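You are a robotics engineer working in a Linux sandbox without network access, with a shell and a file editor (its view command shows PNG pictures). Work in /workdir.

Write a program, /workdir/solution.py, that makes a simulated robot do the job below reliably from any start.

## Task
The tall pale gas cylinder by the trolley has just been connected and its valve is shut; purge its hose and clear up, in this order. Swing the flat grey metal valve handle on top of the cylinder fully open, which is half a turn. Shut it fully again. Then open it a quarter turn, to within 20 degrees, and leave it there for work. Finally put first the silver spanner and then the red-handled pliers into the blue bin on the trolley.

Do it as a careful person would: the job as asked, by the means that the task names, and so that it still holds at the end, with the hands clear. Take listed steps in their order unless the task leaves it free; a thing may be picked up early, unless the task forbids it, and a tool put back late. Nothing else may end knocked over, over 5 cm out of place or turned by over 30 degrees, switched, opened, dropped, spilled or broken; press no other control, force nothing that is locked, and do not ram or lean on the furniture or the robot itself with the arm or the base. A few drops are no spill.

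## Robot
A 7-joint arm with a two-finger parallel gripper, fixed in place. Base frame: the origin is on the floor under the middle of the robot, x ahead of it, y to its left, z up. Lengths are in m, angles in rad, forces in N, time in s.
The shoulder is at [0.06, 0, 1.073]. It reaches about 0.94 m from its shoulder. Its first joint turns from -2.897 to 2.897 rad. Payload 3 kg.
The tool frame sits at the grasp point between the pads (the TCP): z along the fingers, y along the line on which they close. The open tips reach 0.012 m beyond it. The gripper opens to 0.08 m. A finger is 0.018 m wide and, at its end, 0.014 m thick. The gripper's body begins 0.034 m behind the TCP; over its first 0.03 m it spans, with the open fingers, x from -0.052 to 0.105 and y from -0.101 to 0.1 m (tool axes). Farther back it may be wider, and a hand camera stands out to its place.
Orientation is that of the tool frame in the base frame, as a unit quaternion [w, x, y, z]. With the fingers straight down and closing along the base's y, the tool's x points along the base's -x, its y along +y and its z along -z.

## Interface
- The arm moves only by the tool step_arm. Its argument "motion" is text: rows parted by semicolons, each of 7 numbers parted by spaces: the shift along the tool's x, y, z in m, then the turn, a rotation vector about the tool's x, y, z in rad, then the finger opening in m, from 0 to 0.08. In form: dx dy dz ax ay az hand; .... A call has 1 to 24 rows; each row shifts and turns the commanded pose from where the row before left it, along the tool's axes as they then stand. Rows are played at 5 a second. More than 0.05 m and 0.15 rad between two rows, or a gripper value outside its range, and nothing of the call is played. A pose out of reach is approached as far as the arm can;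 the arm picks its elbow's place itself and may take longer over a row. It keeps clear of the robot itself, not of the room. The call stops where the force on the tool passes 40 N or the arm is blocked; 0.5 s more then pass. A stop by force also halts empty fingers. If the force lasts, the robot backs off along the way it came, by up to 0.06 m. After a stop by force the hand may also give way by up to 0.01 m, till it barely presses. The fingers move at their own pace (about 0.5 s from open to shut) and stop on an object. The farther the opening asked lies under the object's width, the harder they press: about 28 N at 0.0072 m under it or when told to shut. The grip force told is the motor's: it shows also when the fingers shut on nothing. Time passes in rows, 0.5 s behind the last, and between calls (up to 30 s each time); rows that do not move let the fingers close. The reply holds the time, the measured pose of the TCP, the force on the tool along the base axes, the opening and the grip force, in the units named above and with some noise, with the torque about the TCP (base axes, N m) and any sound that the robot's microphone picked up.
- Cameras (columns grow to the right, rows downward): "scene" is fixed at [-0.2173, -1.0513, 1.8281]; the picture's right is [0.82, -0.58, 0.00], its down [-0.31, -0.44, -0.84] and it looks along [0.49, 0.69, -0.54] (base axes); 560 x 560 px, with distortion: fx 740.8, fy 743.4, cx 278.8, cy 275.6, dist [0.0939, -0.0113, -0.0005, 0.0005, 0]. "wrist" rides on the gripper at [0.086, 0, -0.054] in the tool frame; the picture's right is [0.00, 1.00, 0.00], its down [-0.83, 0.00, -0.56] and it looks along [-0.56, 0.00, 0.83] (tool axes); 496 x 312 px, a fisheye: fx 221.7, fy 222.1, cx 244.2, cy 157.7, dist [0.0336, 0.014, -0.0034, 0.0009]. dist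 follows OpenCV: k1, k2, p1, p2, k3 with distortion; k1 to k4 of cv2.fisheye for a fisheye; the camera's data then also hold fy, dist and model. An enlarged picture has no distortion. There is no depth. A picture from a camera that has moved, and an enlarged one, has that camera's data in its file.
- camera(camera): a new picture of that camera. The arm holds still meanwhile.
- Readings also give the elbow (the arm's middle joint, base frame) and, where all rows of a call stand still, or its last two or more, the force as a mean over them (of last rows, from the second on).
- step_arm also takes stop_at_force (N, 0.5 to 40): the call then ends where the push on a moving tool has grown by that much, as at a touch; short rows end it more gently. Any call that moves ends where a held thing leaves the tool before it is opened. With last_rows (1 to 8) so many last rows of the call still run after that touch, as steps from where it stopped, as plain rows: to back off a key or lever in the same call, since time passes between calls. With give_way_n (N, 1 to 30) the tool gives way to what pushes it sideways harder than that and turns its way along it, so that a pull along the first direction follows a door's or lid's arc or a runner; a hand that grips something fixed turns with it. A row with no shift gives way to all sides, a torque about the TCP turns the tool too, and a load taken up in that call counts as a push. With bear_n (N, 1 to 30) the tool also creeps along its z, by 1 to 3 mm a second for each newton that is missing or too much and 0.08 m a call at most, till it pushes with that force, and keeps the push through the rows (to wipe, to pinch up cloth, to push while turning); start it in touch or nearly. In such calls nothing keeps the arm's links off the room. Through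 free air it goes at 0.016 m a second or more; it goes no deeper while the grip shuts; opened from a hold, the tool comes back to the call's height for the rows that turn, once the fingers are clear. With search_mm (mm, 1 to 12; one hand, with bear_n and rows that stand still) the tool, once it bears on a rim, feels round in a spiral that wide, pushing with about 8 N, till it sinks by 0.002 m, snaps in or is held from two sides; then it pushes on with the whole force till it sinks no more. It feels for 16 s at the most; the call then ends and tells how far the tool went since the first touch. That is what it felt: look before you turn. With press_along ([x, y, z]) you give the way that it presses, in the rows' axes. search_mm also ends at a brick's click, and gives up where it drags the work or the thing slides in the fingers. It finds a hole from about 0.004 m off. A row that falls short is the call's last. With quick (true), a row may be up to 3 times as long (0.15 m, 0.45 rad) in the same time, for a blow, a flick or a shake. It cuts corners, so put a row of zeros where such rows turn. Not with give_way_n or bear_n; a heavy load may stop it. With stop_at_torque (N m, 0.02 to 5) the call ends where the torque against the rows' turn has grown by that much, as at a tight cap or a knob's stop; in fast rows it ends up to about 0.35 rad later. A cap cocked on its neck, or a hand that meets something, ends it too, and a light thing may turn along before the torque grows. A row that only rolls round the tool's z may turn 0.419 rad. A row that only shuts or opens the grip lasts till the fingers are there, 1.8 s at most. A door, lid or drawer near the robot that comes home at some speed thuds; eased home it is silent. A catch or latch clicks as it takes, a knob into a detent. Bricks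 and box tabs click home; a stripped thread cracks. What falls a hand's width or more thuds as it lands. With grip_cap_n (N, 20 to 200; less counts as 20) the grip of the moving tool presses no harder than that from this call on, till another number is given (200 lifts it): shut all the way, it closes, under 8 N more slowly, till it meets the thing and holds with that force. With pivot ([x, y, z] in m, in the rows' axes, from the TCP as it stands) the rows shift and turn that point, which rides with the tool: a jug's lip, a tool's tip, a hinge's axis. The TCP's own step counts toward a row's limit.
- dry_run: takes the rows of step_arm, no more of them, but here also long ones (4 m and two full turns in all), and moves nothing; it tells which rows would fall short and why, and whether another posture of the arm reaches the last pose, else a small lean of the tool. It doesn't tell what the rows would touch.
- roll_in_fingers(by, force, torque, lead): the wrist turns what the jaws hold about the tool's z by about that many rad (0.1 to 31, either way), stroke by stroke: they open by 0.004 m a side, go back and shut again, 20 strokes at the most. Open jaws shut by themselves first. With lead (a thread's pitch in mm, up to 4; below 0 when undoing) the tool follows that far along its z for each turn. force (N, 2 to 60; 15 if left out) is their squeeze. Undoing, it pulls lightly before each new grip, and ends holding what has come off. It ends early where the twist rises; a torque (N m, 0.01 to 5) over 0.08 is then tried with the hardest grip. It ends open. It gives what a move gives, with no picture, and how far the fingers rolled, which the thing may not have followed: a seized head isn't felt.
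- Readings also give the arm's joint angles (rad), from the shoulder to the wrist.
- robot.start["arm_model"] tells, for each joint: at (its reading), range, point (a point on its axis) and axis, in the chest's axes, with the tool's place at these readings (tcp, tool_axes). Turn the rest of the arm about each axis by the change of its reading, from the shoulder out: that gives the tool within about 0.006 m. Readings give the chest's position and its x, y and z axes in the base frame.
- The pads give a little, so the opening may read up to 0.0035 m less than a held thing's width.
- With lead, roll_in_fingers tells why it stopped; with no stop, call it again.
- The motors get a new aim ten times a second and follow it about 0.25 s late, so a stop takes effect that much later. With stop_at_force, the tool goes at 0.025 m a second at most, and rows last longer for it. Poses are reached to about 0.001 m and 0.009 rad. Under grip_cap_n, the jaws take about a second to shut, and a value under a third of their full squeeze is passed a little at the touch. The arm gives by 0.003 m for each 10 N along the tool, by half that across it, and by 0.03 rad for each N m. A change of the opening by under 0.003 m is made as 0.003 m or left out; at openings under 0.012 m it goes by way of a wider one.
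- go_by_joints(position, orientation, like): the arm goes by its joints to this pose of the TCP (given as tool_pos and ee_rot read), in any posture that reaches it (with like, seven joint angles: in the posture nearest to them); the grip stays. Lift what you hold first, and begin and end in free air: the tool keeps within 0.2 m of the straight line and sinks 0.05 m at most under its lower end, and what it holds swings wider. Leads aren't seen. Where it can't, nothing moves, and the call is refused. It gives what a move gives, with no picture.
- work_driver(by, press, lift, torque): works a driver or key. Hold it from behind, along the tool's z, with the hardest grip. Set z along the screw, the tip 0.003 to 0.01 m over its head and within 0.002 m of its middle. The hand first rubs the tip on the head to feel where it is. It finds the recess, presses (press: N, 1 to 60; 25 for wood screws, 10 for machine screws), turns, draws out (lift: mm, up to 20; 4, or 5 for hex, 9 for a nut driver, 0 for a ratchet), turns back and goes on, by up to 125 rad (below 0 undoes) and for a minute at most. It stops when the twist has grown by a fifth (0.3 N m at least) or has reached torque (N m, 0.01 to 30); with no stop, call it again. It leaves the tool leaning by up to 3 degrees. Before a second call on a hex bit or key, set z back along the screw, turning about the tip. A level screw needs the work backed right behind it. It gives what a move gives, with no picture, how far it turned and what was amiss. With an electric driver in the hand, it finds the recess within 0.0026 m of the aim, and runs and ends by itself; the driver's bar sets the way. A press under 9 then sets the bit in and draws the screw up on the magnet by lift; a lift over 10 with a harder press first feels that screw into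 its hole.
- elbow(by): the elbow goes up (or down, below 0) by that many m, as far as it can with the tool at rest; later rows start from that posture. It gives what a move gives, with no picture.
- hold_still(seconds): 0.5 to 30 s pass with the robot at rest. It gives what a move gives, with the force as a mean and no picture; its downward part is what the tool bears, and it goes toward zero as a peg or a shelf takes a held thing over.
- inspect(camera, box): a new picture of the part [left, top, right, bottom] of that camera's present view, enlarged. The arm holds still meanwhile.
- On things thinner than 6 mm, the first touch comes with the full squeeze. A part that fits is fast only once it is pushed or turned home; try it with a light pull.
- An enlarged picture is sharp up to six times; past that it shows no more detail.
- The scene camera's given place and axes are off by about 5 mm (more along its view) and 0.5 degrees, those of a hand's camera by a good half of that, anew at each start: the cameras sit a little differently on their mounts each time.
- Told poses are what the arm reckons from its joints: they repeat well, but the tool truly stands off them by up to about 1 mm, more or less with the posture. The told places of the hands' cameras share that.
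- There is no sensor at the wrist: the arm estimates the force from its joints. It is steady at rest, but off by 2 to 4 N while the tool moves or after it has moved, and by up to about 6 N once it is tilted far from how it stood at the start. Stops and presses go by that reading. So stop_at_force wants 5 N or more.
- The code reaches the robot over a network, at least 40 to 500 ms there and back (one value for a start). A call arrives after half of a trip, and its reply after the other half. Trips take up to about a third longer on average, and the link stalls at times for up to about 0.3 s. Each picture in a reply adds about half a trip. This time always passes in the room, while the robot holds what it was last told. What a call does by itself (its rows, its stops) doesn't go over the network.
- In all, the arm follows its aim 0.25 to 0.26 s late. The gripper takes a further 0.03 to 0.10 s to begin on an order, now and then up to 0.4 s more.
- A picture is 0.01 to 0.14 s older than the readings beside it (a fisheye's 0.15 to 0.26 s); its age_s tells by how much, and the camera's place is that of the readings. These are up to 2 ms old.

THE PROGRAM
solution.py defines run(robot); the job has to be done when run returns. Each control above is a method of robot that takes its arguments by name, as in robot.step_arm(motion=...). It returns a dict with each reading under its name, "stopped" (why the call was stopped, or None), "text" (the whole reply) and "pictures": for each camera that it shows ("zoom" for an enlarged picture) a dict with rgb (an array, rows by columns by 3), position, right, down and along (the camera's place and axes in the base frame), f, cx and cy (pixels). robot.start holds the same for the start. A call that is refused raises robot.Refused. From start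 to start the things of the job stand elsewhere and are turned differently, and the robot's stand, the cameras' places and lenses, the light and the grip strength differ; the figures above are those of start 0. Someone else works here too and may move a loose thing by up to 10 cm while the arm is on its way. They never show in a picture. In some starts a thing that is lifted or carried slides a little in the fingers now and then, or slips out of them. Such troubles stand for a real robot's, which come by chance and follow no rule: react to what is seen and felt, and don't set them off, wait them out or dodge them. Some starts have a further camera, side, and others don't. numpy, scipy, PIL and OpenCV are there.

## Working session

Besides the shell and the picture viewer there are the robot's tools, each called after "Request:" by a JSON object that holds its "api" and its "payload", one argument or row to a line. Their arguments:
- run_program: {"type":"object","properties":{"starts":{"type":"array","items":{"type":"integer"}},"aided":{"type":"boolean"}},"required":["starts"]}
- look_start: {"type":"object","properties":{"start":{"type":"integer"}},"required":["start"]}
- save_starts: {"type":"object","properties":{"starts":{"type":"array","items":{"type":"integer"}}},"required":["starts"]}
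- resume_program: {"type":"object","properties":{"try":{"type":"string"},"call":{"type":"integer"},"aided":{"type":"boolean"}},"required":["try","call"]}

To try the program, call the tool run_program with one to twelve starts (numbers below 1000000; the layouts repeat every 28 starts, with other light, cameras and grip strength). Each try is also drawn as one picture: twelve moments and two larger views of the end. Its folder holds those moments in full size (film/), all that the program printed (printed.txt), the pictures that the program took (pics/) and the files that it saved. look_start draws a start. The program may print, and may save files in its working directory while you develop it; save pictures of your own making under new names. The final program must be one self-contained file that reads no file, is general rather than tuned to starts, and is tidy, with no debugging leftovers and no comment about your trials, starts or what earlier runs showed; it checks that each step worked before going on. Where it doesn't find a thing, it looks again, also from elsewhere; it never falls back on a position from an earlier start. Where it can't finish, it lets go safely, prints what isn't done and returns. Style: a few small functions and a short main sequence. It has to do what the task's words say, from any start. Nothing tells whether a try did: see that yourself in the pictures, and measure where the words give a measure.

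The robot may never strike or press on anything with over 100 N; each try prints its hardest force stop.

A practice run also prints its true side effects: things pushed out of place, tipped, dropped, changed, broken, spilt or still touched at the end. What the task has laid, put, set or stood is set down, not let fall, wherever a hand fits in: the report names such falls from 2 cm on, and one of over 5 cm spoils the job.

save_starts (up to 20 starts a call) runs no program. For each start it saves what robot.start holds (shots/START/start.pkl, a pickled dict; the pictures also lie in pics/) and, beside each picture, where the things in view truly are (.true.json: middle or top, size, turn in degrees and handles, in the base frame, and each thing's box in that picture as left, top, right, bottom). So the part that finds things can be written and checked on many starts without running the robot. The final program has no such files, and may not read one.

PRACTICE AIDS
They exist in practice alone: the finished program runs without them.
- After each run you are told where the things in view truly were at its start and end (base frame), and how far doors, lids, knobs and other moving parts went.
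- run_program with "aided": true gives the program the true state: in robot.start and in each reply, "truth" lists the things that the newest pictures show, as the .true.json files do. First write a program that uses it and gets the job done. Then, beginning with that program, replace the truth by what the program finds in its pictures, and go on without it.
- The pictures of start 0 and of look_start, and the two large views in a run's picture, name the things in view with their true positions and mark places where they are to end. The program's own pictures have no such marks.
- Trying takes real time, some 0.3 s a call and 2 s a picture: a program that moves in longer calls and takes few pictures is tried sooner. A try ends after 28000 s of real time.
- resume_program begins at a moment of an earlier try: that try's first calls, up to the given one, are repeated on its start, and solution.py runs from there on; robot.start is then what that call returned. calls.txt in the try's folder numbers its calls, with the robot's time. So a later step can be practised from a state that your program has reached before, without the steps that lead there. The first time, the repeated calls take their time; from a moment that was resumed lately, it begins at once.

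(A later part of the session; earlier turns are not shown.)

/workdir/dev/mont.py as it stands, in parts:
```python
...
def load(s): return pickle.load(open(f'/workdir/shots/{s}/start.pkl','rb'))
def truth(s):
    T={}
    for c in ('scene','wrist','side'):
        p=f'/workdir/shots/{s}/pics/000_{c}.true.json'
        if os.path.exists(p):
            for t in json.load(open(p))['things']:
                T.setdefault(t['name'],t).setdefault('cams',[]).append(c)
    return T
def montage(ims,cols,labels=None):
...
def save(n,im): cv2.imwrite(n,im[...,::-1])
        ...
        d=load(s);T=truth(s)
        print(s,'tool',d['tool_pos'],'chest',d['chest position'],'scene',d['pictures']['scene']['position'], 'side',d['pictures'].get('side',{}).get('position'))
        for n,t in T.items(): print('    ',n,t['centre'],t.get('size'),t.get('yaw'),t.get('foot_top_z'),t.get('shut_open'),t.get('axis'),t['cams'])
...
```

View /workdir/dev/wrist.png

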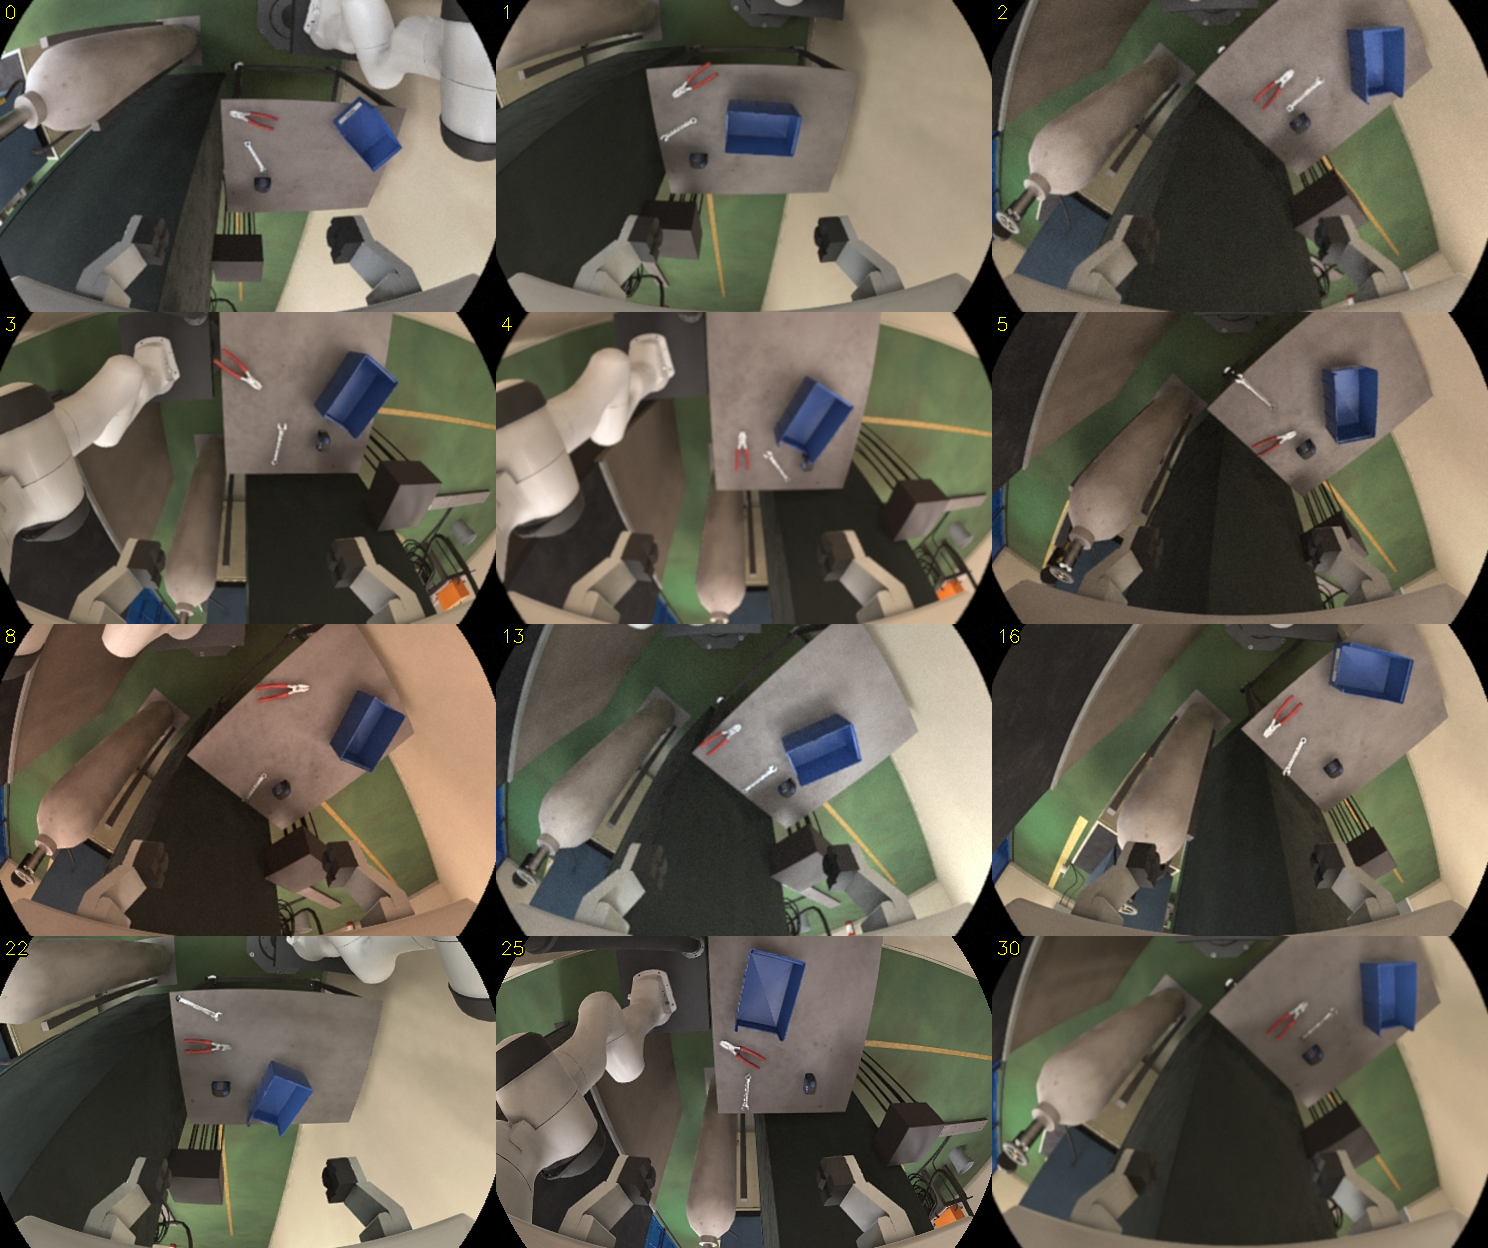

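View /workdir/dev/side.png

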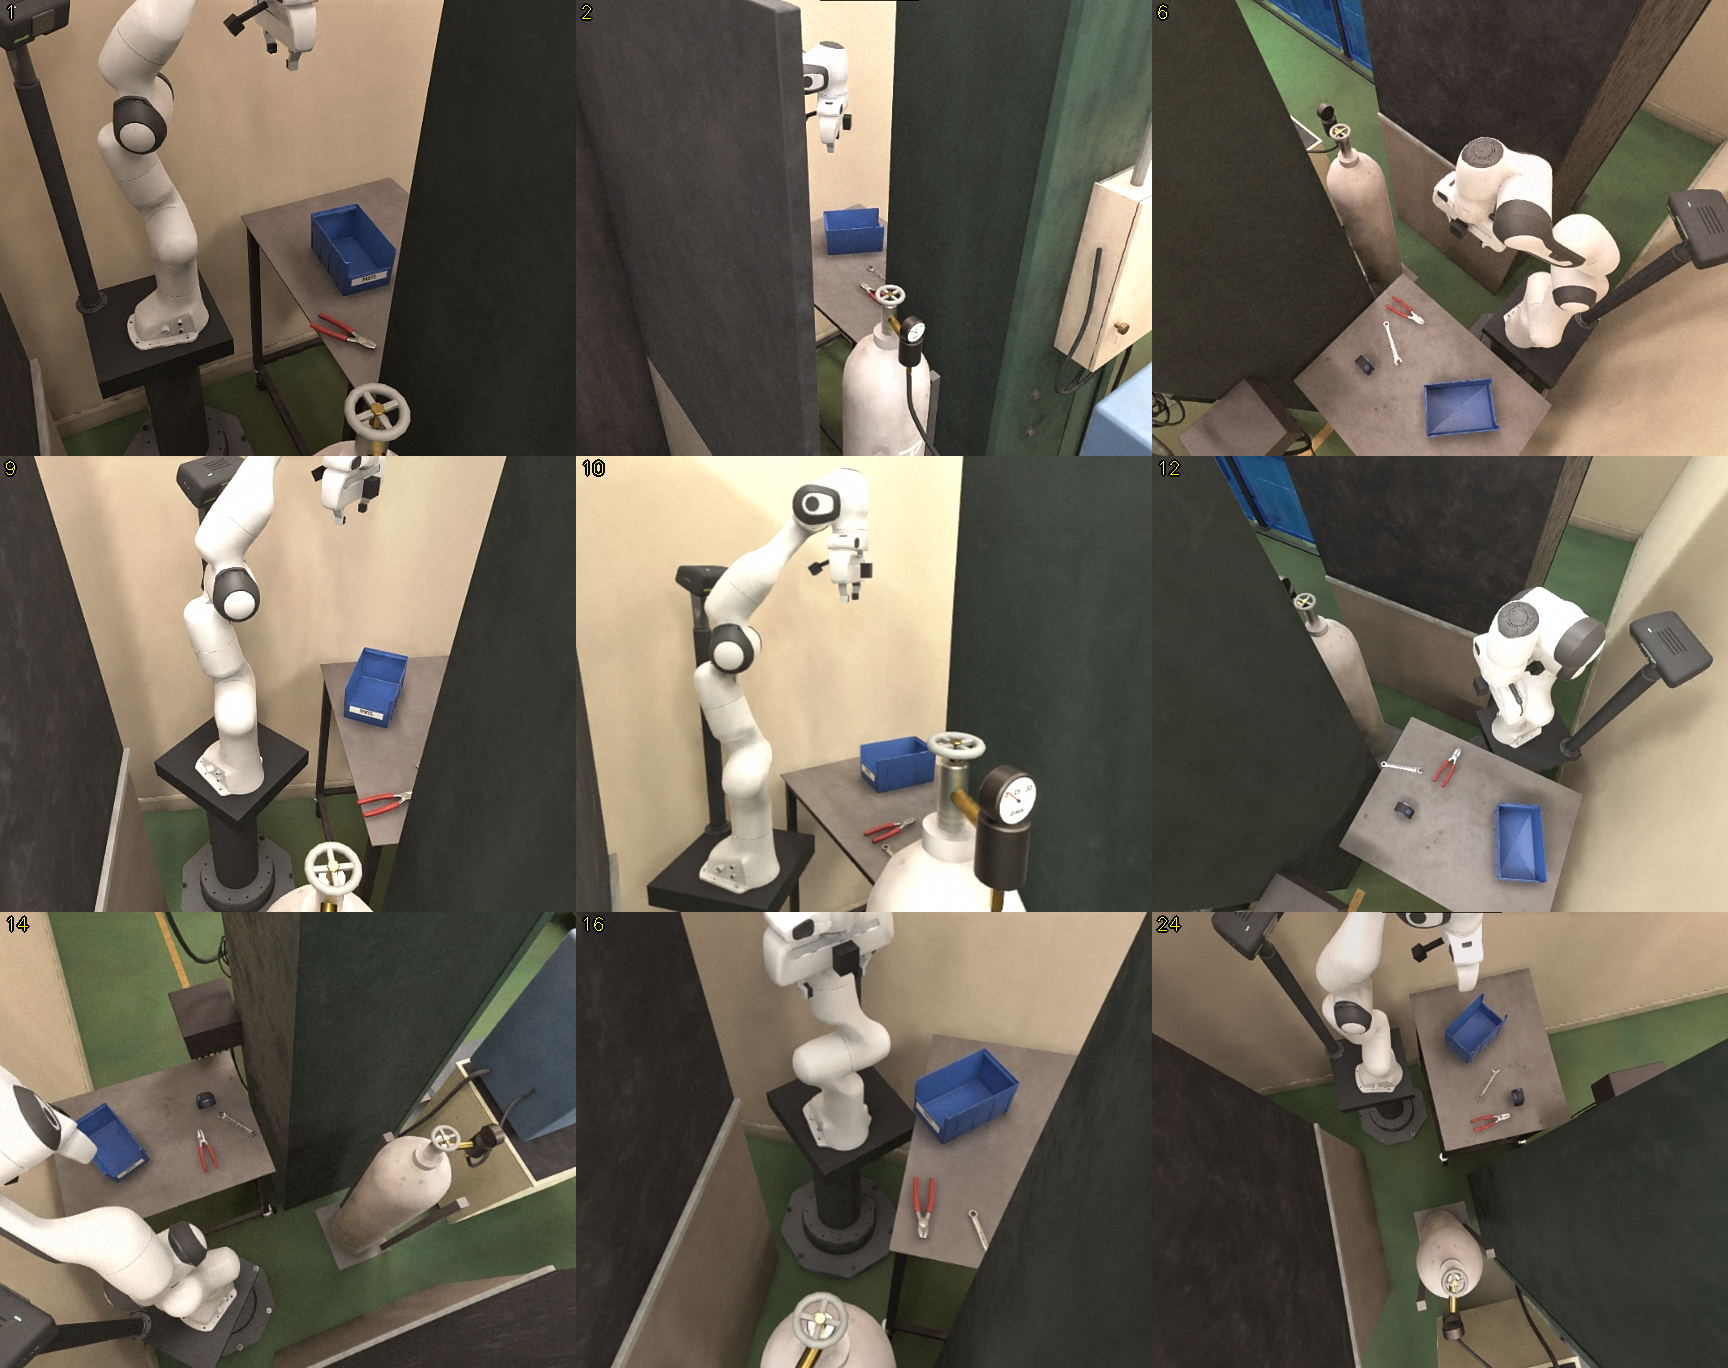

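```bash
cd /workdir; cat > dev/cam.py <<'E'
import numpy as np, cv2
def project(pic,P):
    P=np.asarray(P,float)-pic['position']
    x,y,z=P@np.asarray(pic['right']),P@np.asarray(pic['down']),P@np.asarray(pic['along'])
    k=pic.get('dist'); m=pic.get('model')
    if m=='fisheye':
        r=np.hypot(x,y)+1e-12; t=np.arctan2(r,z)
        s=t*(1+k[0]*t**2+k[1]*t**4+k[2]*t**6+k[3]*t**8)/r
        u,v=x*s,y*s
    else:
        z=np.where(z>1e-3,z,1e-3); u,v=x/z,y/z
        if k is not None:
            r2=np.minimum(u*u+v*v,6); s=1+k[0]*r2+k[1]*r2**2+k[4]*r2**3
            u,v=u*s+2*k[2]*u*v+k[3]*(r2+2*u*u),v*s+k[2]*(r2+2*v*v)+2*k[3]*u*v
    return np.stack([pic['cx']+pic['f']*u,pic['cy']+pic.get('fy',pic['f'])*v],-1)
def ray(pic,px):
    px=np.asarray(px,float).reshape(-1,1,2)
    K=np.array([[pic['f'],0,pic['cx']],[0,pic.get('fy',pic['f']),pic['cy']],[0,0,1]])
    if pic.get('model')=='fisheye': n=cv2.fisheye.undistortPoints(px,K,np.asarray(pic['dist'],float))
    else: n=cv2.undistortPoints(px,K,np.asarray(pic.get('dist',np.zeros(5)),float))
    n=n.reshape(-1,2)
    d=n[:,:1]*np.asarray(pic['right'])+n[:,1:]*np.asarray(pic['down'])+np.asarray(pic['along'])
    return d/np.linalg.norm(d,axis=1,keepdims=True)
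def Rz(a): return np.array([[np.cos(a),-np.sin(a),0],[np.sin(a),np.cos(a),0],[0,0,1]])
def room(s):
    from mont import truth
    s=s%28
    yaw=0 if s in (0,1,6,22,24,27) else 90 if s in (3,4,25) else 45
    v=np.array(truth(s)['gas cylinder valve']['centre']); v[2]=0
    return Rz(np.radians(yaw)),v
def inroom(pic,s):
    R,v=room(s); p=dict(pic)
    p['position']=R.T@(np.asarray(pic['position'])-v)
    for k in ('right','down','along'): p[k]=R.T@np.asarray(pic[k])
    return p
def ortho(pic,x0,x1,y0,y1,z,res):
    X,Y=np.meshgrid(np.arange(x0,x1,res),np.arange(y1,y0,-res))
    uv=project(pic,np.stack([X,Y,np.full_like(X,z)],-1)).astype(np.float32)
    return cv2.remap(pic['rgb'],uv[...,0],uv[...,1],cv2.INTER_LINEAR)
def tri(obs):
    A=np.zeros((3,3));b=np.zeros(3)
    for pic,px in obs:
        d=ray(pic,px)[0];M=np.eye(3)-np.outer(d,d);A+=M;b+=M@pic['position']
    return np.linalg.solve(A,b)
def onz(pic,px,z):
    d=ray(pic,px); return pic['position']+d*((z-pic['position'][2])/d[:,2:])
E
cat > /tmp/a.py <<'E'
import sys; sys.path.insert(0,'dev')
from mont import *; from cam import *
np.set_printoptions(precision=3,suppress=True)
for s in range(28):
    R,v=room(s);T=truth(s)
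    print(s,'shoulder',R.T@(np.array([.06,0,0])-v), [ (n[:3],(R.T@(np.array(t['centre'])-v))[:2], round(t['yaw']-np.degrees(np.arctan2(R[1,0],R[0,0])))) for n,t in T.items() if 'yaw' in t])
ims=[]
for z in (0.849,0.0):
    st=[]
    for s in range(40):
        for k,p in load(s)['pictures'].items():
            o=ortho(inroom(p,s),-0.8,1.0,-0.5,1.4,z,0.0025).astype(np.float16)
            o[o.sum(-1)==0]=np.nan
            st.append(o)
    st=np.array(st)
    im=np.concatenate([np.nan_to_num(np.nanmedian(st[:,i:i+76].astype(np.float32),axis=0)) for i in range(0,760,76)]).astype(np.uint8)
    im=(255*(im/255.)**.7).astype(np.uint8)
    for x in np.arange(-0.8,1,0.2): cv2.putText(im,'%.1f'%x,(int((x+.8)/.0025),12),0,.4,(255,255,0)); im[::6,int(round((x+.8)/.0025))]=255
    for y in np.arange(-0.4,1.39,0.2): cv2.putText(im,'%.1f'%y,(0,int((1.4-y)/.0025)),0,.4,(255,255,0)); im[int(round((1.4-y)/.0025)),::6]=255
    ims.append(im)
save('dev/room.png',montage(ims,2))
E
python3 /tmp/a.py 2>&1 | grep -v Warn
```

```text
0 shoulder [-0.09   0.744  0.   ] [('spa', array([0.399, 0.484]), 29), ('par', array([0.253, 0.9  ]), -40), ('pli', array([0.22, 0.47]), -107)]
1 shoulder [-0.04   0.844  0.   ] [('spa', array([0.474, 0.443]), -59), ('par', array([0.436, 0.748]), -4), ('pli', array([0.286, 0.515]), -58)]
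2 shoulder [-0.057  0.602  0.   ] [('spa', array([0.483, 0.596]), 92), ('par', array([0.535, 0.853]), 61), ('pli', array([0.402, 0.53 ]), 95)]
3 shoulder [-0.1    0.734  0.   ] [('spa', array([0.363, 0.488]), 83), ('par', array([0.592, 0.711]), -28), ('pli', array([0.219, 0.749]), -40)]
4 shoulder [-0.25   0.834  0.   ] [('spa', array([0.24 , 0.474]), -233), ('par', array([0.322, 0.704]), -26), ('pli', array([0.106, 0.545]), -270)]
5 shoulder [-0.158  0.752  0.   ] [('spa', array([0.166, 0.552]), -175), ('par', array([0.387, 0.774]), -121), ('pli', array([0.359, 0.474]), 76)]
6 shoulder [-0.09   0.844  0.   ] [('spa', array([0.325, 0.495]), 63), ('par', array([0.324, 0.83 ]), -133), ('pli', array([0.21 , 0.454]), 99)]
7 shoulder [-0.107  0.701  0.   ] [('spa', array([0.23 , 0.549]), -125), ('par', array([0.39 , 0.851]), -31), ('pli', array([0.356, 0.565]), 111)]
8 shoulder [-0.107  0.701  0.   ] [('spa', array([0.53 , 0.428]), -74), ('par', array([0.594, 0.905]), -154), ('pli', array([0.315, 0.766]), 56)]
9 shoulder [-0.107  0.701  0.   ] [('spa', array([0.43 , 0.513]), -72), ('par', array([0.346, 0.884]), -28), ('pli', array([0.288, 0.467]), 11)]
10 shoulder [-0.057  0.752  0.   ] [('spa', array([0.245, 0.444]), -90), ('par', array([0.51 , 0.859]), -95), ('pli', array([0.31 , 0.581]), 4)]
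11 shoulder [-0.107  0.752  0.   ] [('spa', array([0.484, 0.508]), -59), ('par', array([0.583, 0.822]), 20), ('pli', array([0.381, 0.743]), 74)]
12 shoulder [-0.158  0.752  0.   ] [('spa', array([0.231, 0.425]), 107), ('par', array([0.297, 0.926]), 113), ('pli', array([0.145, 0.602]), -187)]
13 shoulder [-0.107  0.752  0.   ] [('spa', array([0.501, 0.452]), 88), ('par', array([0.528, 0.717]), -17), ('pli', array([0.283, 0.478]), 81)]
14 shoulder [-0.057  0.702  0.   ] [('spa', array([0.462, 0.431]), 37), ('par', array([0.519, 0.884]), -70), ('pli', array([0.402, 0.57 ]), -1)]
15 shoulder [-0.107  0.701  0.   ] [('spa', array([0.273, 0.515]), -85), ('par', array([0.387, 0.984]), -209), ('pli', array([0.137, 0.501]), 64)]
16 shoulder [-0.158  0.752  0.   ] [('spa', array([0.269, 0.423]), -63), ('par', array([0.166, 0.815]), -47), ('pli', array([0.103, 0.482]), -82)]
17 shoulder [-0.107  0.752  0.   ] [('spa', array([0.448, 0.421]), -110), ('par', array([0.538, 0.808]), -48), ('pli', array([0.265, 0.572]), -105)]
18 shoulder [-0.158  0.752  0.   ] [('spa', array([0.35 , 0.508]), -97), ('par', array([0.272, 0.863]), -200), ('pli', array([0.216, 0.54 ]), -84)]
19 shoulder [-0.158  0.752  0.   ] [('spa', array([0.462, 0.566]), -113), ('par', array([0.535, 0.838]), 115), ('pli', array([0.33 , 0.544]), 90)]
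20 shoulder [-0.107  0.752  0.   ] [('spa', array([0.331, 0.526]), -36), ('par', array([0.341, 0.808]), 3), ('pli', array([0.171, 0.402]), -105)]
21 shoulder [-0.107  0.752  0.   ] [('spa', array([0.495, 0.46 ]), -87), ('par', array([0.61 , 0.747]), -72), ('pli', array([0.308, 0.519]), -98)]
22 shoulder [-0.04   0.844  0.   ] [('spa', array([0.192, 0.454]), 62), ('par', array([0.52 , 0.725]), 68), ('pli', array([0.34 , 0.473]), 88)]
23 shoulder [-0.007  0.652  0.   ] [('spa', array([0.375, 0.592]), 118), ('par', array([0.294, 0.81 ]), -179), ('pli', array([0.276, 0.499]), 89)]
24 shoulder [-0.09   0.844  0.   ] [('spa', array([0.343, 0.657]), 47), ('par', array([0.33 , 0.885]), 123), ('pli', array([0.314, 0.481]), 4)]
25 shoulder [-0.2    0.784  0.   ] [('spa', array([0.161, 0.46 ]), -94), ('par', array([0.214, 0.85 ]), -12), ('pli', array([0.146, 0.639]), -211)]
26 shoulder [-0.158  0.752  0.   ] [('spa', array([0.395, 0.47 ]), 110), ('par', array([0.474, 0.716]), -166), ('pli', array([0.306, 0.545]), 90)]
27 shoulder [-0.04   0.844  0.   ] [('spa', array([0.505, 0.42 ]), -111), ('par', array([0.509, 0.77 ]), -30), ('pli', array([0.344, 0.485]), 91)]
```

View /workdir/dev/room.png

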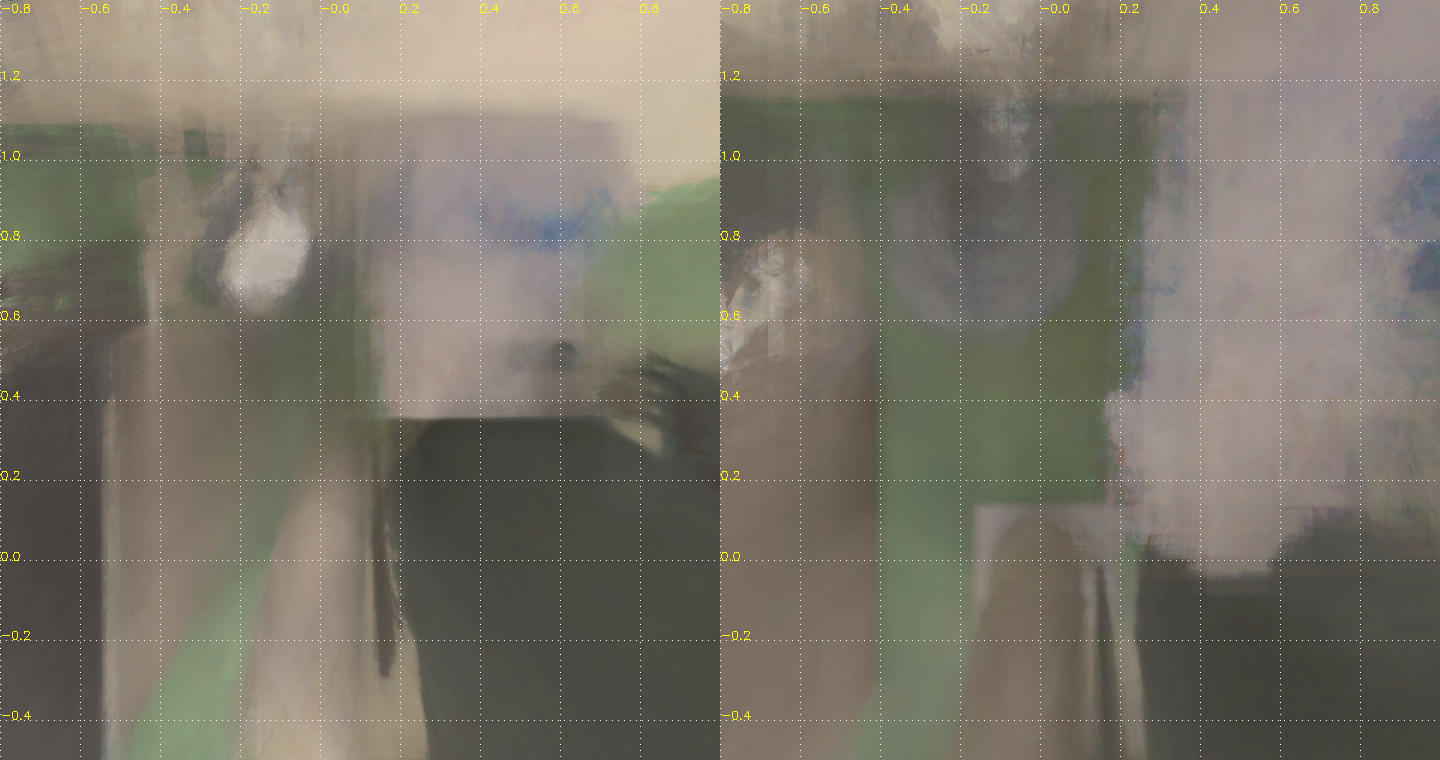

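```bash
cd /workdir; cat > /tmp/a.py <<'E'
import sys; sys.path.insert(0,'dev')
from mont import *; from cam import *
np.set_printoptions(precision=4,suppress=True)
# vertical edge of the pillar: bright wall -> dark pillar
L=[]
for s in [0,2,3,4,6,7,8,10,11,12,19,24,26,28,31,33,34]:
    p=inroom(load(s)['pictures']['scene'],s); g=p['rgb'].astype(float).mean(-1)
    for row in (40,90):
        r=cv2.blur(g,(1,5))[row]; d=r[:-2]-r[2:]; d[:330]=0
        ok=np.array([r[i+3:i+25].max()<75 if i+3<560 else False for i in range(558)]); 
        c=np.argmax(d*ok)+1; v=ray(p,[c,row])[0][:2]; v/=np.linalg.norm(v)
        n=np.array([-v[1],v[0]]); L.append((s,n,n@p['position'][:2]))
A=np.array([l[1] for l in L]);b=np.array([l[2] for l in L]);w=np.ones(len(b))
for i in range(30):
    x=np.linalg.lstsq(A*w[:,None],b*w,rcond=None)[0];r=A@x-b;w=1/np.sqrt(1+(r/.01)**2)
print('corner',x,r)
ims=[]
for s in range(28):
    p=inroom(load(s)['pictures']['wrist'],s)
    im=ortho(p,-0.1,0.9,0.2,1.25,.849,0.004)
    cv2.circle(im,(int((x[0]+.1)/.004),int((1.25-x[1])/.004)),3,(255,255,0))
    ims.append(im)
save('dev/room.png',montage(ims,7,range(28)))
E
python3 /tmp/a.py 2>&1 | grep -v Warn
```

```text
corner [0.251  0.3056] [-0.0016 -0.0016 -0.0015 -0.001  -0.013  -0.013  -0.0013 -0.0016 -0.0046
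 -0.0042  0.0001  0.0006  0.0033  0.0039 -0.0013 -0.0003  0.0059  0.0054
  0.0038  0.0045  0.0133  0.0138  0.0009  0.0016 -0.0033 -0.0042  0.0016
  0.0013 -0.0051 -0.0058  0.0063  0.0068 -0.0022 -0.0018]
```

View /workdir/dev/room.png

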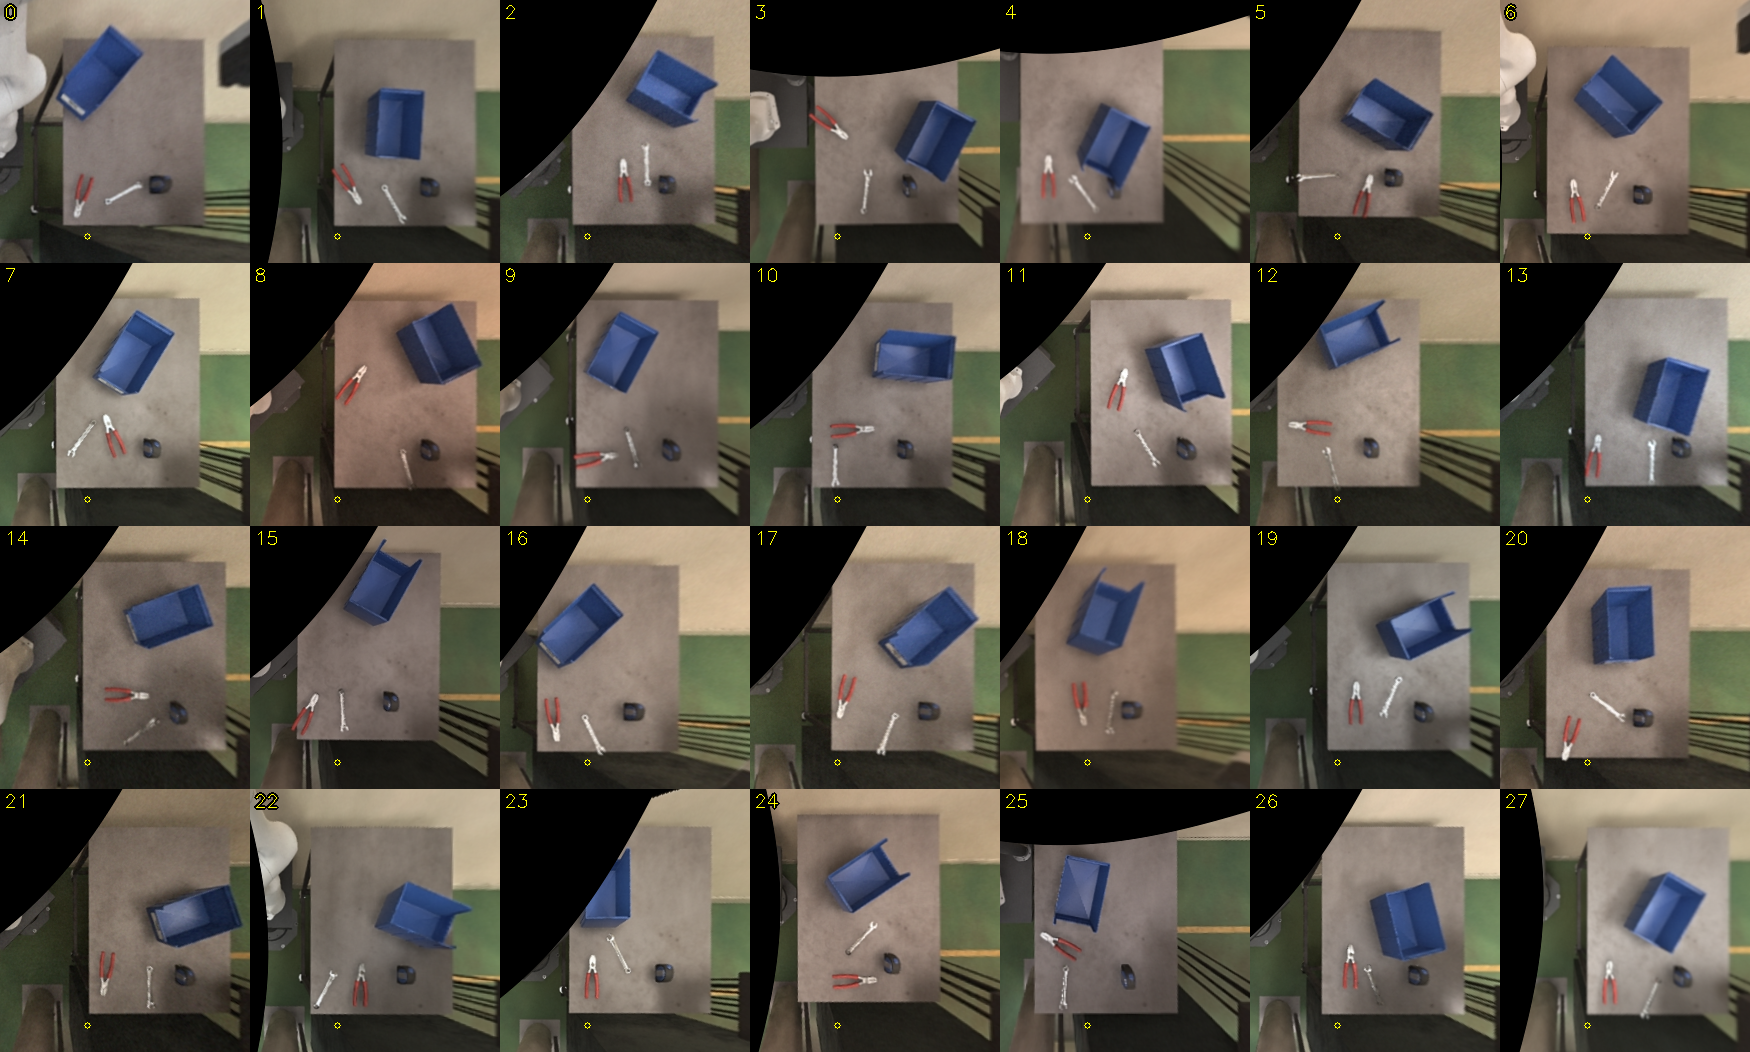

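```bash
cd /workdir; cat > dev/kin.py <<'E'
import numpy as np
from scipy.spatial.transform import Rotation as Rot
def rot(axis,a):
    x,y,z=axis; K=np.array([[0,-z,y],[z,0,-x],[-y,x,0]])
    return np.eye(3)+np.sin(a)*K+(1-np.cos(a))*K@K
class Kin:
    def __init__(s,start):
        m=start['arm_model']; C=np.array(start['chest axes']).T; c=np.array(start['chest position'])
        s.at=np.array(m['at']); s.lo,s.hi=np.array(m['range']).T
        s.pt=np.array(m['point'])@C.T+c; s.ax=np.array(m['axis'])@C.T; s.ax/=np.linalg.norm(s.ax,axis=1,keepdims=True)
        s.tcp=C@np.array(m['tcp'])+c; s.R=Rot.from_matrix(C@np.array(m['tool_axes']).T).as_matrix()
    def fk(s,q):
        R=np.eye(3);t=np.zeros(3);P=[];A=[]
        for i in range(7):
            p=R@s.pt[i]+t;a=R@s.ax[i];P.append(p);A.append(a)
            r=rot(a,q[i]-s.at[i]);R=r@R;t=r@(t-p)+p
        return R@s.tcp+t,R@s.R,np.array(P),np.array(A)
    def jac(s,q):
        p,R,P,A=s.fk(q); return np.vstack([np.cross(A,p-P).T,A.T])
    def ik(s,pos,Rt,q,n=60):
        q=np.array(q,float)
        for _ in range(n):
            p,R,P,A=s.fk(q); e=np.r_[pos-p,.3*Rot.from_matrix(Rt@R.T).as_rotvec()]
            if np.linalg.norm(e)<2e-4: return q,True
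            J=np.vstack([np.cross(A,p-P).T,.3*A.T])
            for _ in range(3):
                d=J.T@np.linalg.solve(J@J.T+1e-4*np.eye(6),e)
                bad=((q<=s.lo)&(d<0))|((q>=s.hi)&(d>0))
                if not bad.any(): break
                J[:,bad]=0
            q=np.clip(q+d*min(1,.3/(abs(d).max()+1e-9)),s.lo,s.hi)
        return q,False
def side_pose(az,tilt):
    z=np.array([np.cos(az)*np.cos(tilt),np.sin(az)*np.cos(tilt),-np.sin(tilt)])
    y=np.array([np.sin(az),-np.cos(az),0]); return np.column_stack([np.cross(y,z),y,z])
E
cat > /tmp/a.py <<'E'
import sys; sys.path.insert(0,'dev')
from mont import *; from cam import *; from kin import *
np.set_printoptions(precision=2,suppress=True,linewidth=200)
for s in (4,1,5,2):
    K=Kin(load(s)); v=np.array(truth(s)['gas cylinder valve']['centre']); az=np.arctan2(v[1],v[0]-.06)
    print('start',s,np.linalg.norm(v-K.pt[0]),side_pose(az,0)[:,0])
    for tilt in (0,10,20,30,45,60):
        t=np.radians(tilt); R=side_pose(az,t)
        q0,ok=K.ik(v-.004*R[:,2],R,[az,1,0,1,0,.3,-3.14])
        if not ok: print(' tilt',tilt,'no',q0); continue
        out=[]
        for sg in (-1,1):
            q=q0;a=0
            while abs(a)<80:
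                R=side_pose(az+np.radians(a+2*sg),t); q2,ok=K.ik(v-.004*R[:,2],R,q)
                if not ok or abs(q2-q).max()>.3: break
                q=q2;a+=2*sg
            out+=[a,q]
        print(' tilt',tilt,q0,*out)
E
python3 /tmp/a.py
```

```text
start 4 0.9268026866598953 [0. 0. 1.]
 tilt 0 [ 0.29  0.71  0.    0.95 -0.   -0.1  -3.14] -40 [ 0.74  1.13 -1.47  0.56  0.14  0.63 -2.13] 28 [-0.26  1.27  1.75  0.81 -0.93  0.38 -3.65]
 tilt 10 [ 0.29  0.67  0.    0.93 -0.    0.15 -3.14] -32 [ 0.65  0.91 -0.85  0.59 -0.24  0.61 -2.26] 28 [-0.22  1.11  1.51  0.69 -0.7   0.55 -3.65]
 tilt 20 [ 0.29  0.71  0.    0.76 -0.    0.45 -3.14] -18 [ 0.45  0.81 -0.35  0.57 -0.22  0.62 -2.65] 18 [ 0.13  0.81  0.35  0.57  0.22  0.62 -3.64]
 tilt 30 no [ 0.29  0.88 -0.    0.37  0.    0.85 -3.14]
 tilt 45 no [ 0.29  0.89 -0.    0.25  0.    1.2  -3.14]
 tilt 60 no [ 0.29  0.9  -0.    0.18  0.    1.41 -3.14]
start 1 0.9029937098341272 [0. 0. 1.]
 tilt 0 [-1.52  0.58 -0.    1.18 -0.   -0.19 -3.14] -50 [-0.96  1.22 -1.74  0.68  0.3   0.79 -2.12] 36 [-2.12  1.49  2.16  0.95 -1.28  0.61 -3.65]
 tilt 10 [-1.52  0.53  0.    1.16 -0.    0.06 -3.14] -46 [-1.09  0.98 -1.09  0.5  -0.19  0.9  -2.13] 36 [-2.16  1.28  1.89  0.86 -0.99  0.7  -3.65]
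 tilt 20 [-1.52  0.53  0.    1.05 -0.    0.34 -3.14] -36 [-1.19  0.79 -0.6   0.61 -0.38  0.84 -2.29] 34 [-2.07  1.1   1.64  0.67 -0.8   0.85 -3.65]
 tilt 30 [-1.52  0.62  0.    0.8  -0.    0.67 -3.14] -20 [-1.37  0.74 -0.26  0.58 -0.23  0.85 -2.68] 20 [-1.68  0.74  0.26  0.59  0.23  0.85 -3.61]
 tilt 45 no [-1.52  0.76  0.    0.44 -0.    1.13 -3.14]
 tilt 60 no [-1.52  0.81 -0.    0.3  -0.    1.48 -3.14]
start 5 0.8311199793050339 [0. 0. 1.]
 tilt 0 [-0.58  0.28 -0.    1.63 -0.   -0.34 -3.14] -74 [ 0.01  1.37 -2.17  0.65  0.52  1.31 -2.11] 48 [-1.37  1.64  2.26  1.33 -1.21  0.76 -3.65]
 tilt 10 [-0.58  0.23  0.    1.6  -0.   -0.09 -3.14] -70 [ 0.06  1.06 -1.5   0.6  -0.06  1.31 -2.02] 52 [-1.21  1.66  2.52  1.17 -1.43  1.14 -3.65]
 tilt 20 [-0.58  0.21  0.    1.53 -0.    0.18 -3.14] -64 [-0.14  0.76 -0.55  0.59 -0.75  1.38 -1.95] 50 [-1.36  1.39  2.18  1.08 -1.1   1.1  -3.65]
 tilt 30 [-0.58  0.23  0.    1.4  -0.    0.46 -3.14] -56 [-0.22  0.66 -0.36  0.64 -0.69  1.34 -2.06] 48 [-1.33  1.21  2.03  0.92 -1.01  1.23 -3.65]
 tilt 45 [-0.58  0.36  0.    1.06 -0.    0.93 -3.14] -38 [-0.36  0.64 -0.23  0.58 -0.37  1.34 -2.43] 38 [-1.1   0.85  1.32  0.56 -0.57  1.37 -3.65]
 tilt 60 no [-0.58  0.79 -0.    0.21  0.    1.59 -3.14]
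start 2 0.6829336937067904 [0. 0. 1.]
 tilt 0 [-0.69 -0.22 -0.    2.25  0.   -0.46 -3.14] -80 [-2.74 -1.7   0.87  1.63  0.56  1.11 -2.38] 40 [ 1.06 -0.75 -1.53  1.46 -2.49 -0.58 -1.37]
 tilt 10 [-0.69 -0.28  0.    2.21  0.   -0.19 -3.15] -80 [-2.54 -1.28  1.13  1.56  0.12  1.14 -2.15] 68 [ 1.36 -1.71 -0.8   1.7  -0.9   1.12 -3.65]
 tilt 20 [-0.69 -0.31 -0.    2.13 -0.    0.09 -3.14] -80 [-2.41 -0.67  1.51  1.43 -0.49  1.36 -1.81] 76 [ 1.63 -1.72 -0.54  1.45 -1.1   1.58 -3.65]
 tilt 30 [-0.69 -0.3  -0.    2.03 -0.    0.37 -3.14] -80 [-1.01  0.26  0.82  1.24 -1.26  1.89 -1.55] 78 [ 1.83 -1.67 -0.31  1.28 -1.35  1.91 -3.65]
 tilt 45 [-0.69 -0.23  0.    1.81 -0.    0.78 -3.14] -80 [-0.68  0.27  0.36  1.06 -0.91  1.86 -1.65] 72 [ 1.7  -1.44 -0.55  1.19 -1.27  1.94 -3.65]
 tilt 60 [-0.69 -0.09  0.    1.52 -0.    1.19 -3.14] -80 [-0.54  0.36  0.09  0.82 -0.6   1.94 -1.74] 24 [-0.69 -0.06 -0.06  1.47  0.24  1.27 -3.65]
```

```bash
cd /workdir; cat > dev/xlib.py <<'E'
import pickle, os
np.set_printoptions(precision=4,suppress=True,linewidth=200)
def quatR(q): return Rot.from_quat(q,scalar_first=True).as_matrix()
class X:
    def __init__(s,robot):
        s.r=robot; s.K=Kin(robot.start); s.s=robot.start; s.hand=.08; s.n=0; s.T={}; s.up(robot.start)
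    def up(s,r):
        if 'tool_pos' in r: s.s=r
        for t in r.get('truth',[]): s.T[t['name']]=t
        return r
    @property
    def p(s): return np.array(s.s['tool_pos'])
    @property
    def R(s): return quatR(s.s['ee_rot'])
    @property
    def q(s): return np.array(s.s['joint angles'])
    def show(s,l=''):
        r=s.s; print(l,'t',r['t'],'p',r['tool_pos'],'F',r['wrist_force'],'T',r['wrist_torque'],'w',r['grip_width'],r['grasp_force'],'q',r['joint angles'],r['stopped'])
    def joints(s,q):
        p,R=s.K.fk(q)[:2]
        r=s.up(s.r.go_by_joints(position=p.tolist(),orientation=Rot.from_matrix(R).as_quat(scalar_first=True).tolist(),like=list(map(float,q))))
        s.cp,s.cR=p,R
        return r
    def rows(s,poses,hand=None,**k):
        if hand is not None: s.hand=hand
        out=[];p,R=s.cp,s.cR
        for p2,R2 in poses:
            d=p2-p;w=Rot.from_matrix(R.T@R2).as_rotvec(); n=int(max(np.linalg.norm(d)/.04,np.linalg.norm(w)/.12))+1
            for i in range(n):
                out.append(' '.join('%.5f'%v for v in [*(R.T@d/n),*(w/n),s.hand])); R=R@Rot.from_rotvec(w/n).as_matrix()
            p=p2
        for i in range(0,len(out),24):
            r=s.up(s.r.step_arm(motion=';'.join(out[i:i+24]),**k))
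            if r['stopped']: p,R=s.p,s.R; break
        s.cp,s.cR=p,R
        return r
    def keep(s,pic,name):
        pickle.dump(pic,open(f'{s.n:02d}_{name}.pkl','wb')); s.n+=1; return pic
    def cam(s,c): return s.keep(s.up(s.r.camera(camera=c))['pictures'][c],c)
    def zoom(s,c,pic,P,rad):
        u=project(pic,P); h=pic['f']*rad/np.linalg.norm(P-pic['position'])
        H,W=pic['rgb'].shape[:2]
        return s.keep(s.up(s.r.inspect(camera=c,box=[int(max(0,u[0]-h)),int(max(0,u[1]-h)),int(min(W,u[0]+h)),int(min(H,u[1]+h))]))['pictures']['zoom'],'zoom'+c)
E
cat > dev/x1.py <<'E'
def run(robot):
    print(os.getcwd(), os.path.exists('/workdir/dev'))
    x=X(robot); v=np.array(x.T['gas cylinder valve']['centre']); az=np.arctan2(v[1],v[0]-.06)
    q=x.q.copy(); q[6]=-1.5; q[0]=az; q[2]=0; q[4]=0
    r=x.joints(q); print(q); x.show('a'); print(r['text']); print(r.keys())
    q[6]=-3.14; x.joints(q); x.show('b')
    q=np.array([az,-.6,0,2.0,0,.9,-3.14]); print(x.K.fk(q)[0]); x.joints(q); x.show('c')
    pic=x.cam('wrist'); z=x.zoom('wrist',pic,v,.1); print({k:(w if k!='rgb' else w.shape) for k,w in z.items()})
    R=side_pose(az,np.radians(15))
    r=x.rows([(v-.12*R[:,2]+[0,0,.03],R)]); x.show('d'); print(r['text'],r['pictures'].keys())
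    pic=x.cam('wrist'); x.zoom('wrist',pic,v,.07)
    x.rows([(v-.06*R[:,2],R)]); x.show('e')
    pic=x.cam('wrist'); x.zoom('wrist',pic,v,.06)
    for c in ('scene','side'):
        pic=x.cam(c); x.zoom(c,pic,v-.06*R[:,2],.2)
    x.zoom('side',pic,v,.06)
    x.rows([(v-.006*R[:,2],R)],stop_at_force=8); x.show('in'); print(v-.006*R[:,2])
    pic=x.cam('wrist')
    x.rows([(x.cp,x.cR)]*3,hand=0); x.show('shut')
    pic=x.cam('wrist'); x.zoom('side',robot.start['pictures']['side'],v,.15)
    for a in (-3,-6,0,5,10,15,20,25,30):
        R=side_pose(az+np.radians(a),np.radians(15))
        r=x.rows([(v-.006*R[:,2],R)]); x.show(str(a))
    print(r['text'])
    x.rows([(x.cp,x.cR)]*3,hand=.08); x.show('open')
    x.cam('wrist'); print(x.T['gas cylinder valve'])
    x.rows([(v-.08*R[:,2],R)]); x.show('out')
E
cat > dev/mk.sh <<'E'
cd /workdir/dev; cat cam.py kin.py xlib.py $1 > ../solution.py
E
sh dev/mk.sh x1.py
```

```text
(no output)
```

Request:
{"api": "run_program", "payload": {
  "starts": [5],
  "aided": true
}}

```text
start 5: the program crashed; ended at 6 s after 3 calls; force stops 0; side effects: none; picture: runs/003_start5/film.png
truly, at the start (base frame, m): gas cylinder valve middle [0.703, -0.42, 1.391], turned to 0.0 degrees (shut 0.0, open 180.0); spanner middle [0.43, 0.088, 0.853], turned -130.0 degrees; parts bin middle [0.429, 0.401, 0.911], turned -76.0 degrees; pliers middle [0.622, 0.169, 0.857], turned 121.0 degrees
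truly, at the end (base frame, m): gas cylinder valve middle [0.703, -0.42, 1.391], turned to 0.0 degrees (shut 0.0, open 180.0); spanner middle [0.43, 0.088, 0.853], turned -130.0 degrees; parts bin middle [0.429, 0.401, 0.911], turned -76.0 degrees; pliers middle [0.622, 0.169, 0.857], turned 121.0 degrees
truly, parts that move: gas cylinder valve turns from 0 (shut) to 180 (open) degrees: 0 at the start, 0 to 0 on the way, 0 at the end
/workdir/runs/003_start5 True
[-0.5786 -0.295   0.      1.044   0.      2.395  -1.5   ]
a t 2.8 p [0.2906, -0.1508, 1.5295] F [0.4, -1.1, 1.0] T [0.13, 0.19, 0.12] w 0.0801 0.0 q [-0.538, -0.295, -0.028, 1.044, -0.003, 2.395, -1.491] None
t: 2.8
tool_pos: [0.2906, -0.1508, 1.5295]
ee_rot: [0.002, -0.445, 0.895, 0.002]
wrist_force: [0.4, -1.1, 1.0]
wrist_torque: [0.13, 0.19, 0.12]
grip_width: 0.0801
grasp_force: 0.0
joint angles: [-0.538, -0.295, -0.028, 1.044, -0.003, 2.395, -1.491]
elbow: [0.0481, 0.005, 1.399]
chest position: [0.0001, -0.0001, 1.073]
chest axes: [[1.0, 0.0, 0.0], [0.0, 1.0, 0.0], [0.0, 0.0, 1.0]]
dict_keys(['stopped', 'text', 't', 'tool_pos', 'ee_rot', 'wrist_force', 'wrist_torque', 'grip_width', 'grasp_force', 'joint angles', 'elbow', 'chest position', 'chest axes', 'truth', 'pictures'])
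b t 5.8 p [0.2909, -0.1511, 1.5294] F [-0.3, -1.1, 1.5] T [-0.01, -0.02, -0.03] w 0.0801 0.1 q [-0.487, -0.293, -0.054, 1.04, -0.021, 2.398, -3.114] None
[ 0.4512 -0.2556  1.4546]
Traceback (most recent call last):
  File "solution.py", line 131, in run
    q=np.array([az,-.6,0,2.0,0,.9,-3.14]); print(x.K.fk(q)[0]); x.joints(q); x.show('c')
                                                                ~~~~~~~~^^^
  File "solution.py", line 102, in joints
    r=s.up(s.r.go_by_joints(position=p.tolist(),orientation=Rot.from_matrix(R).as_quat(scalar_first=True).tolist(),like=list(map(float,q))))
           ~~~~~~~~~~~~~~~~^^^^^^^^^^^^^^^^^^^^^^^^^^^^^^^^^^^^^^^^^^^^^^^^^^^^^^^^^^^^^^^^^^^^^^^^^^^^^^^^^^^^^^^^^^^^^^^^^^^^^^^^^^^^^^^^
Refused: it found no way there; nothing moved
```

```bash
cd /workdir; python3 - <<'E'
s=open('dev/xlib.py').read()
s=s.replace("s.up(robot.start)\n","s.up(robot.start); s.cp,s.cR=s.p,s.R\n")
s=s.replace("def rows(s,poses,hand=None,**k):","def path(s,q,n=12,**k):\n        q0=s.q; return s.rows([s.K.fk(q0+(q-q0)*t)[:2] for t in np.linspace(0,1,n+1)[1:]],**k)\n    def rows(s,poses,hand=None,dry=False,**k):")
s=s.replace("            r=s.up(s.r.step_arm","            if dry: print(s.r.dry_run(motion=';'.join(out[i:i+24])))\n            r=s.up(s.r.step_arm")
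open('dev/xlib.py','w').write(s)
s=open('dev/x1.py').read()
s=s.replace("r=x.joints(q); print(q); x.show('a'); print(r['text']); print(r.keys())","x.path(q); print(q); x.show('a')").replace("x.joints(q); x.show('b')","x.path(q); x.show('b')").replace("x.joints(q)","x.path(q,dry=True)")
open('dev/x1.py','w').write(s)
E
sh dev/mk.sh x1.py
```

```text
(no output)
```

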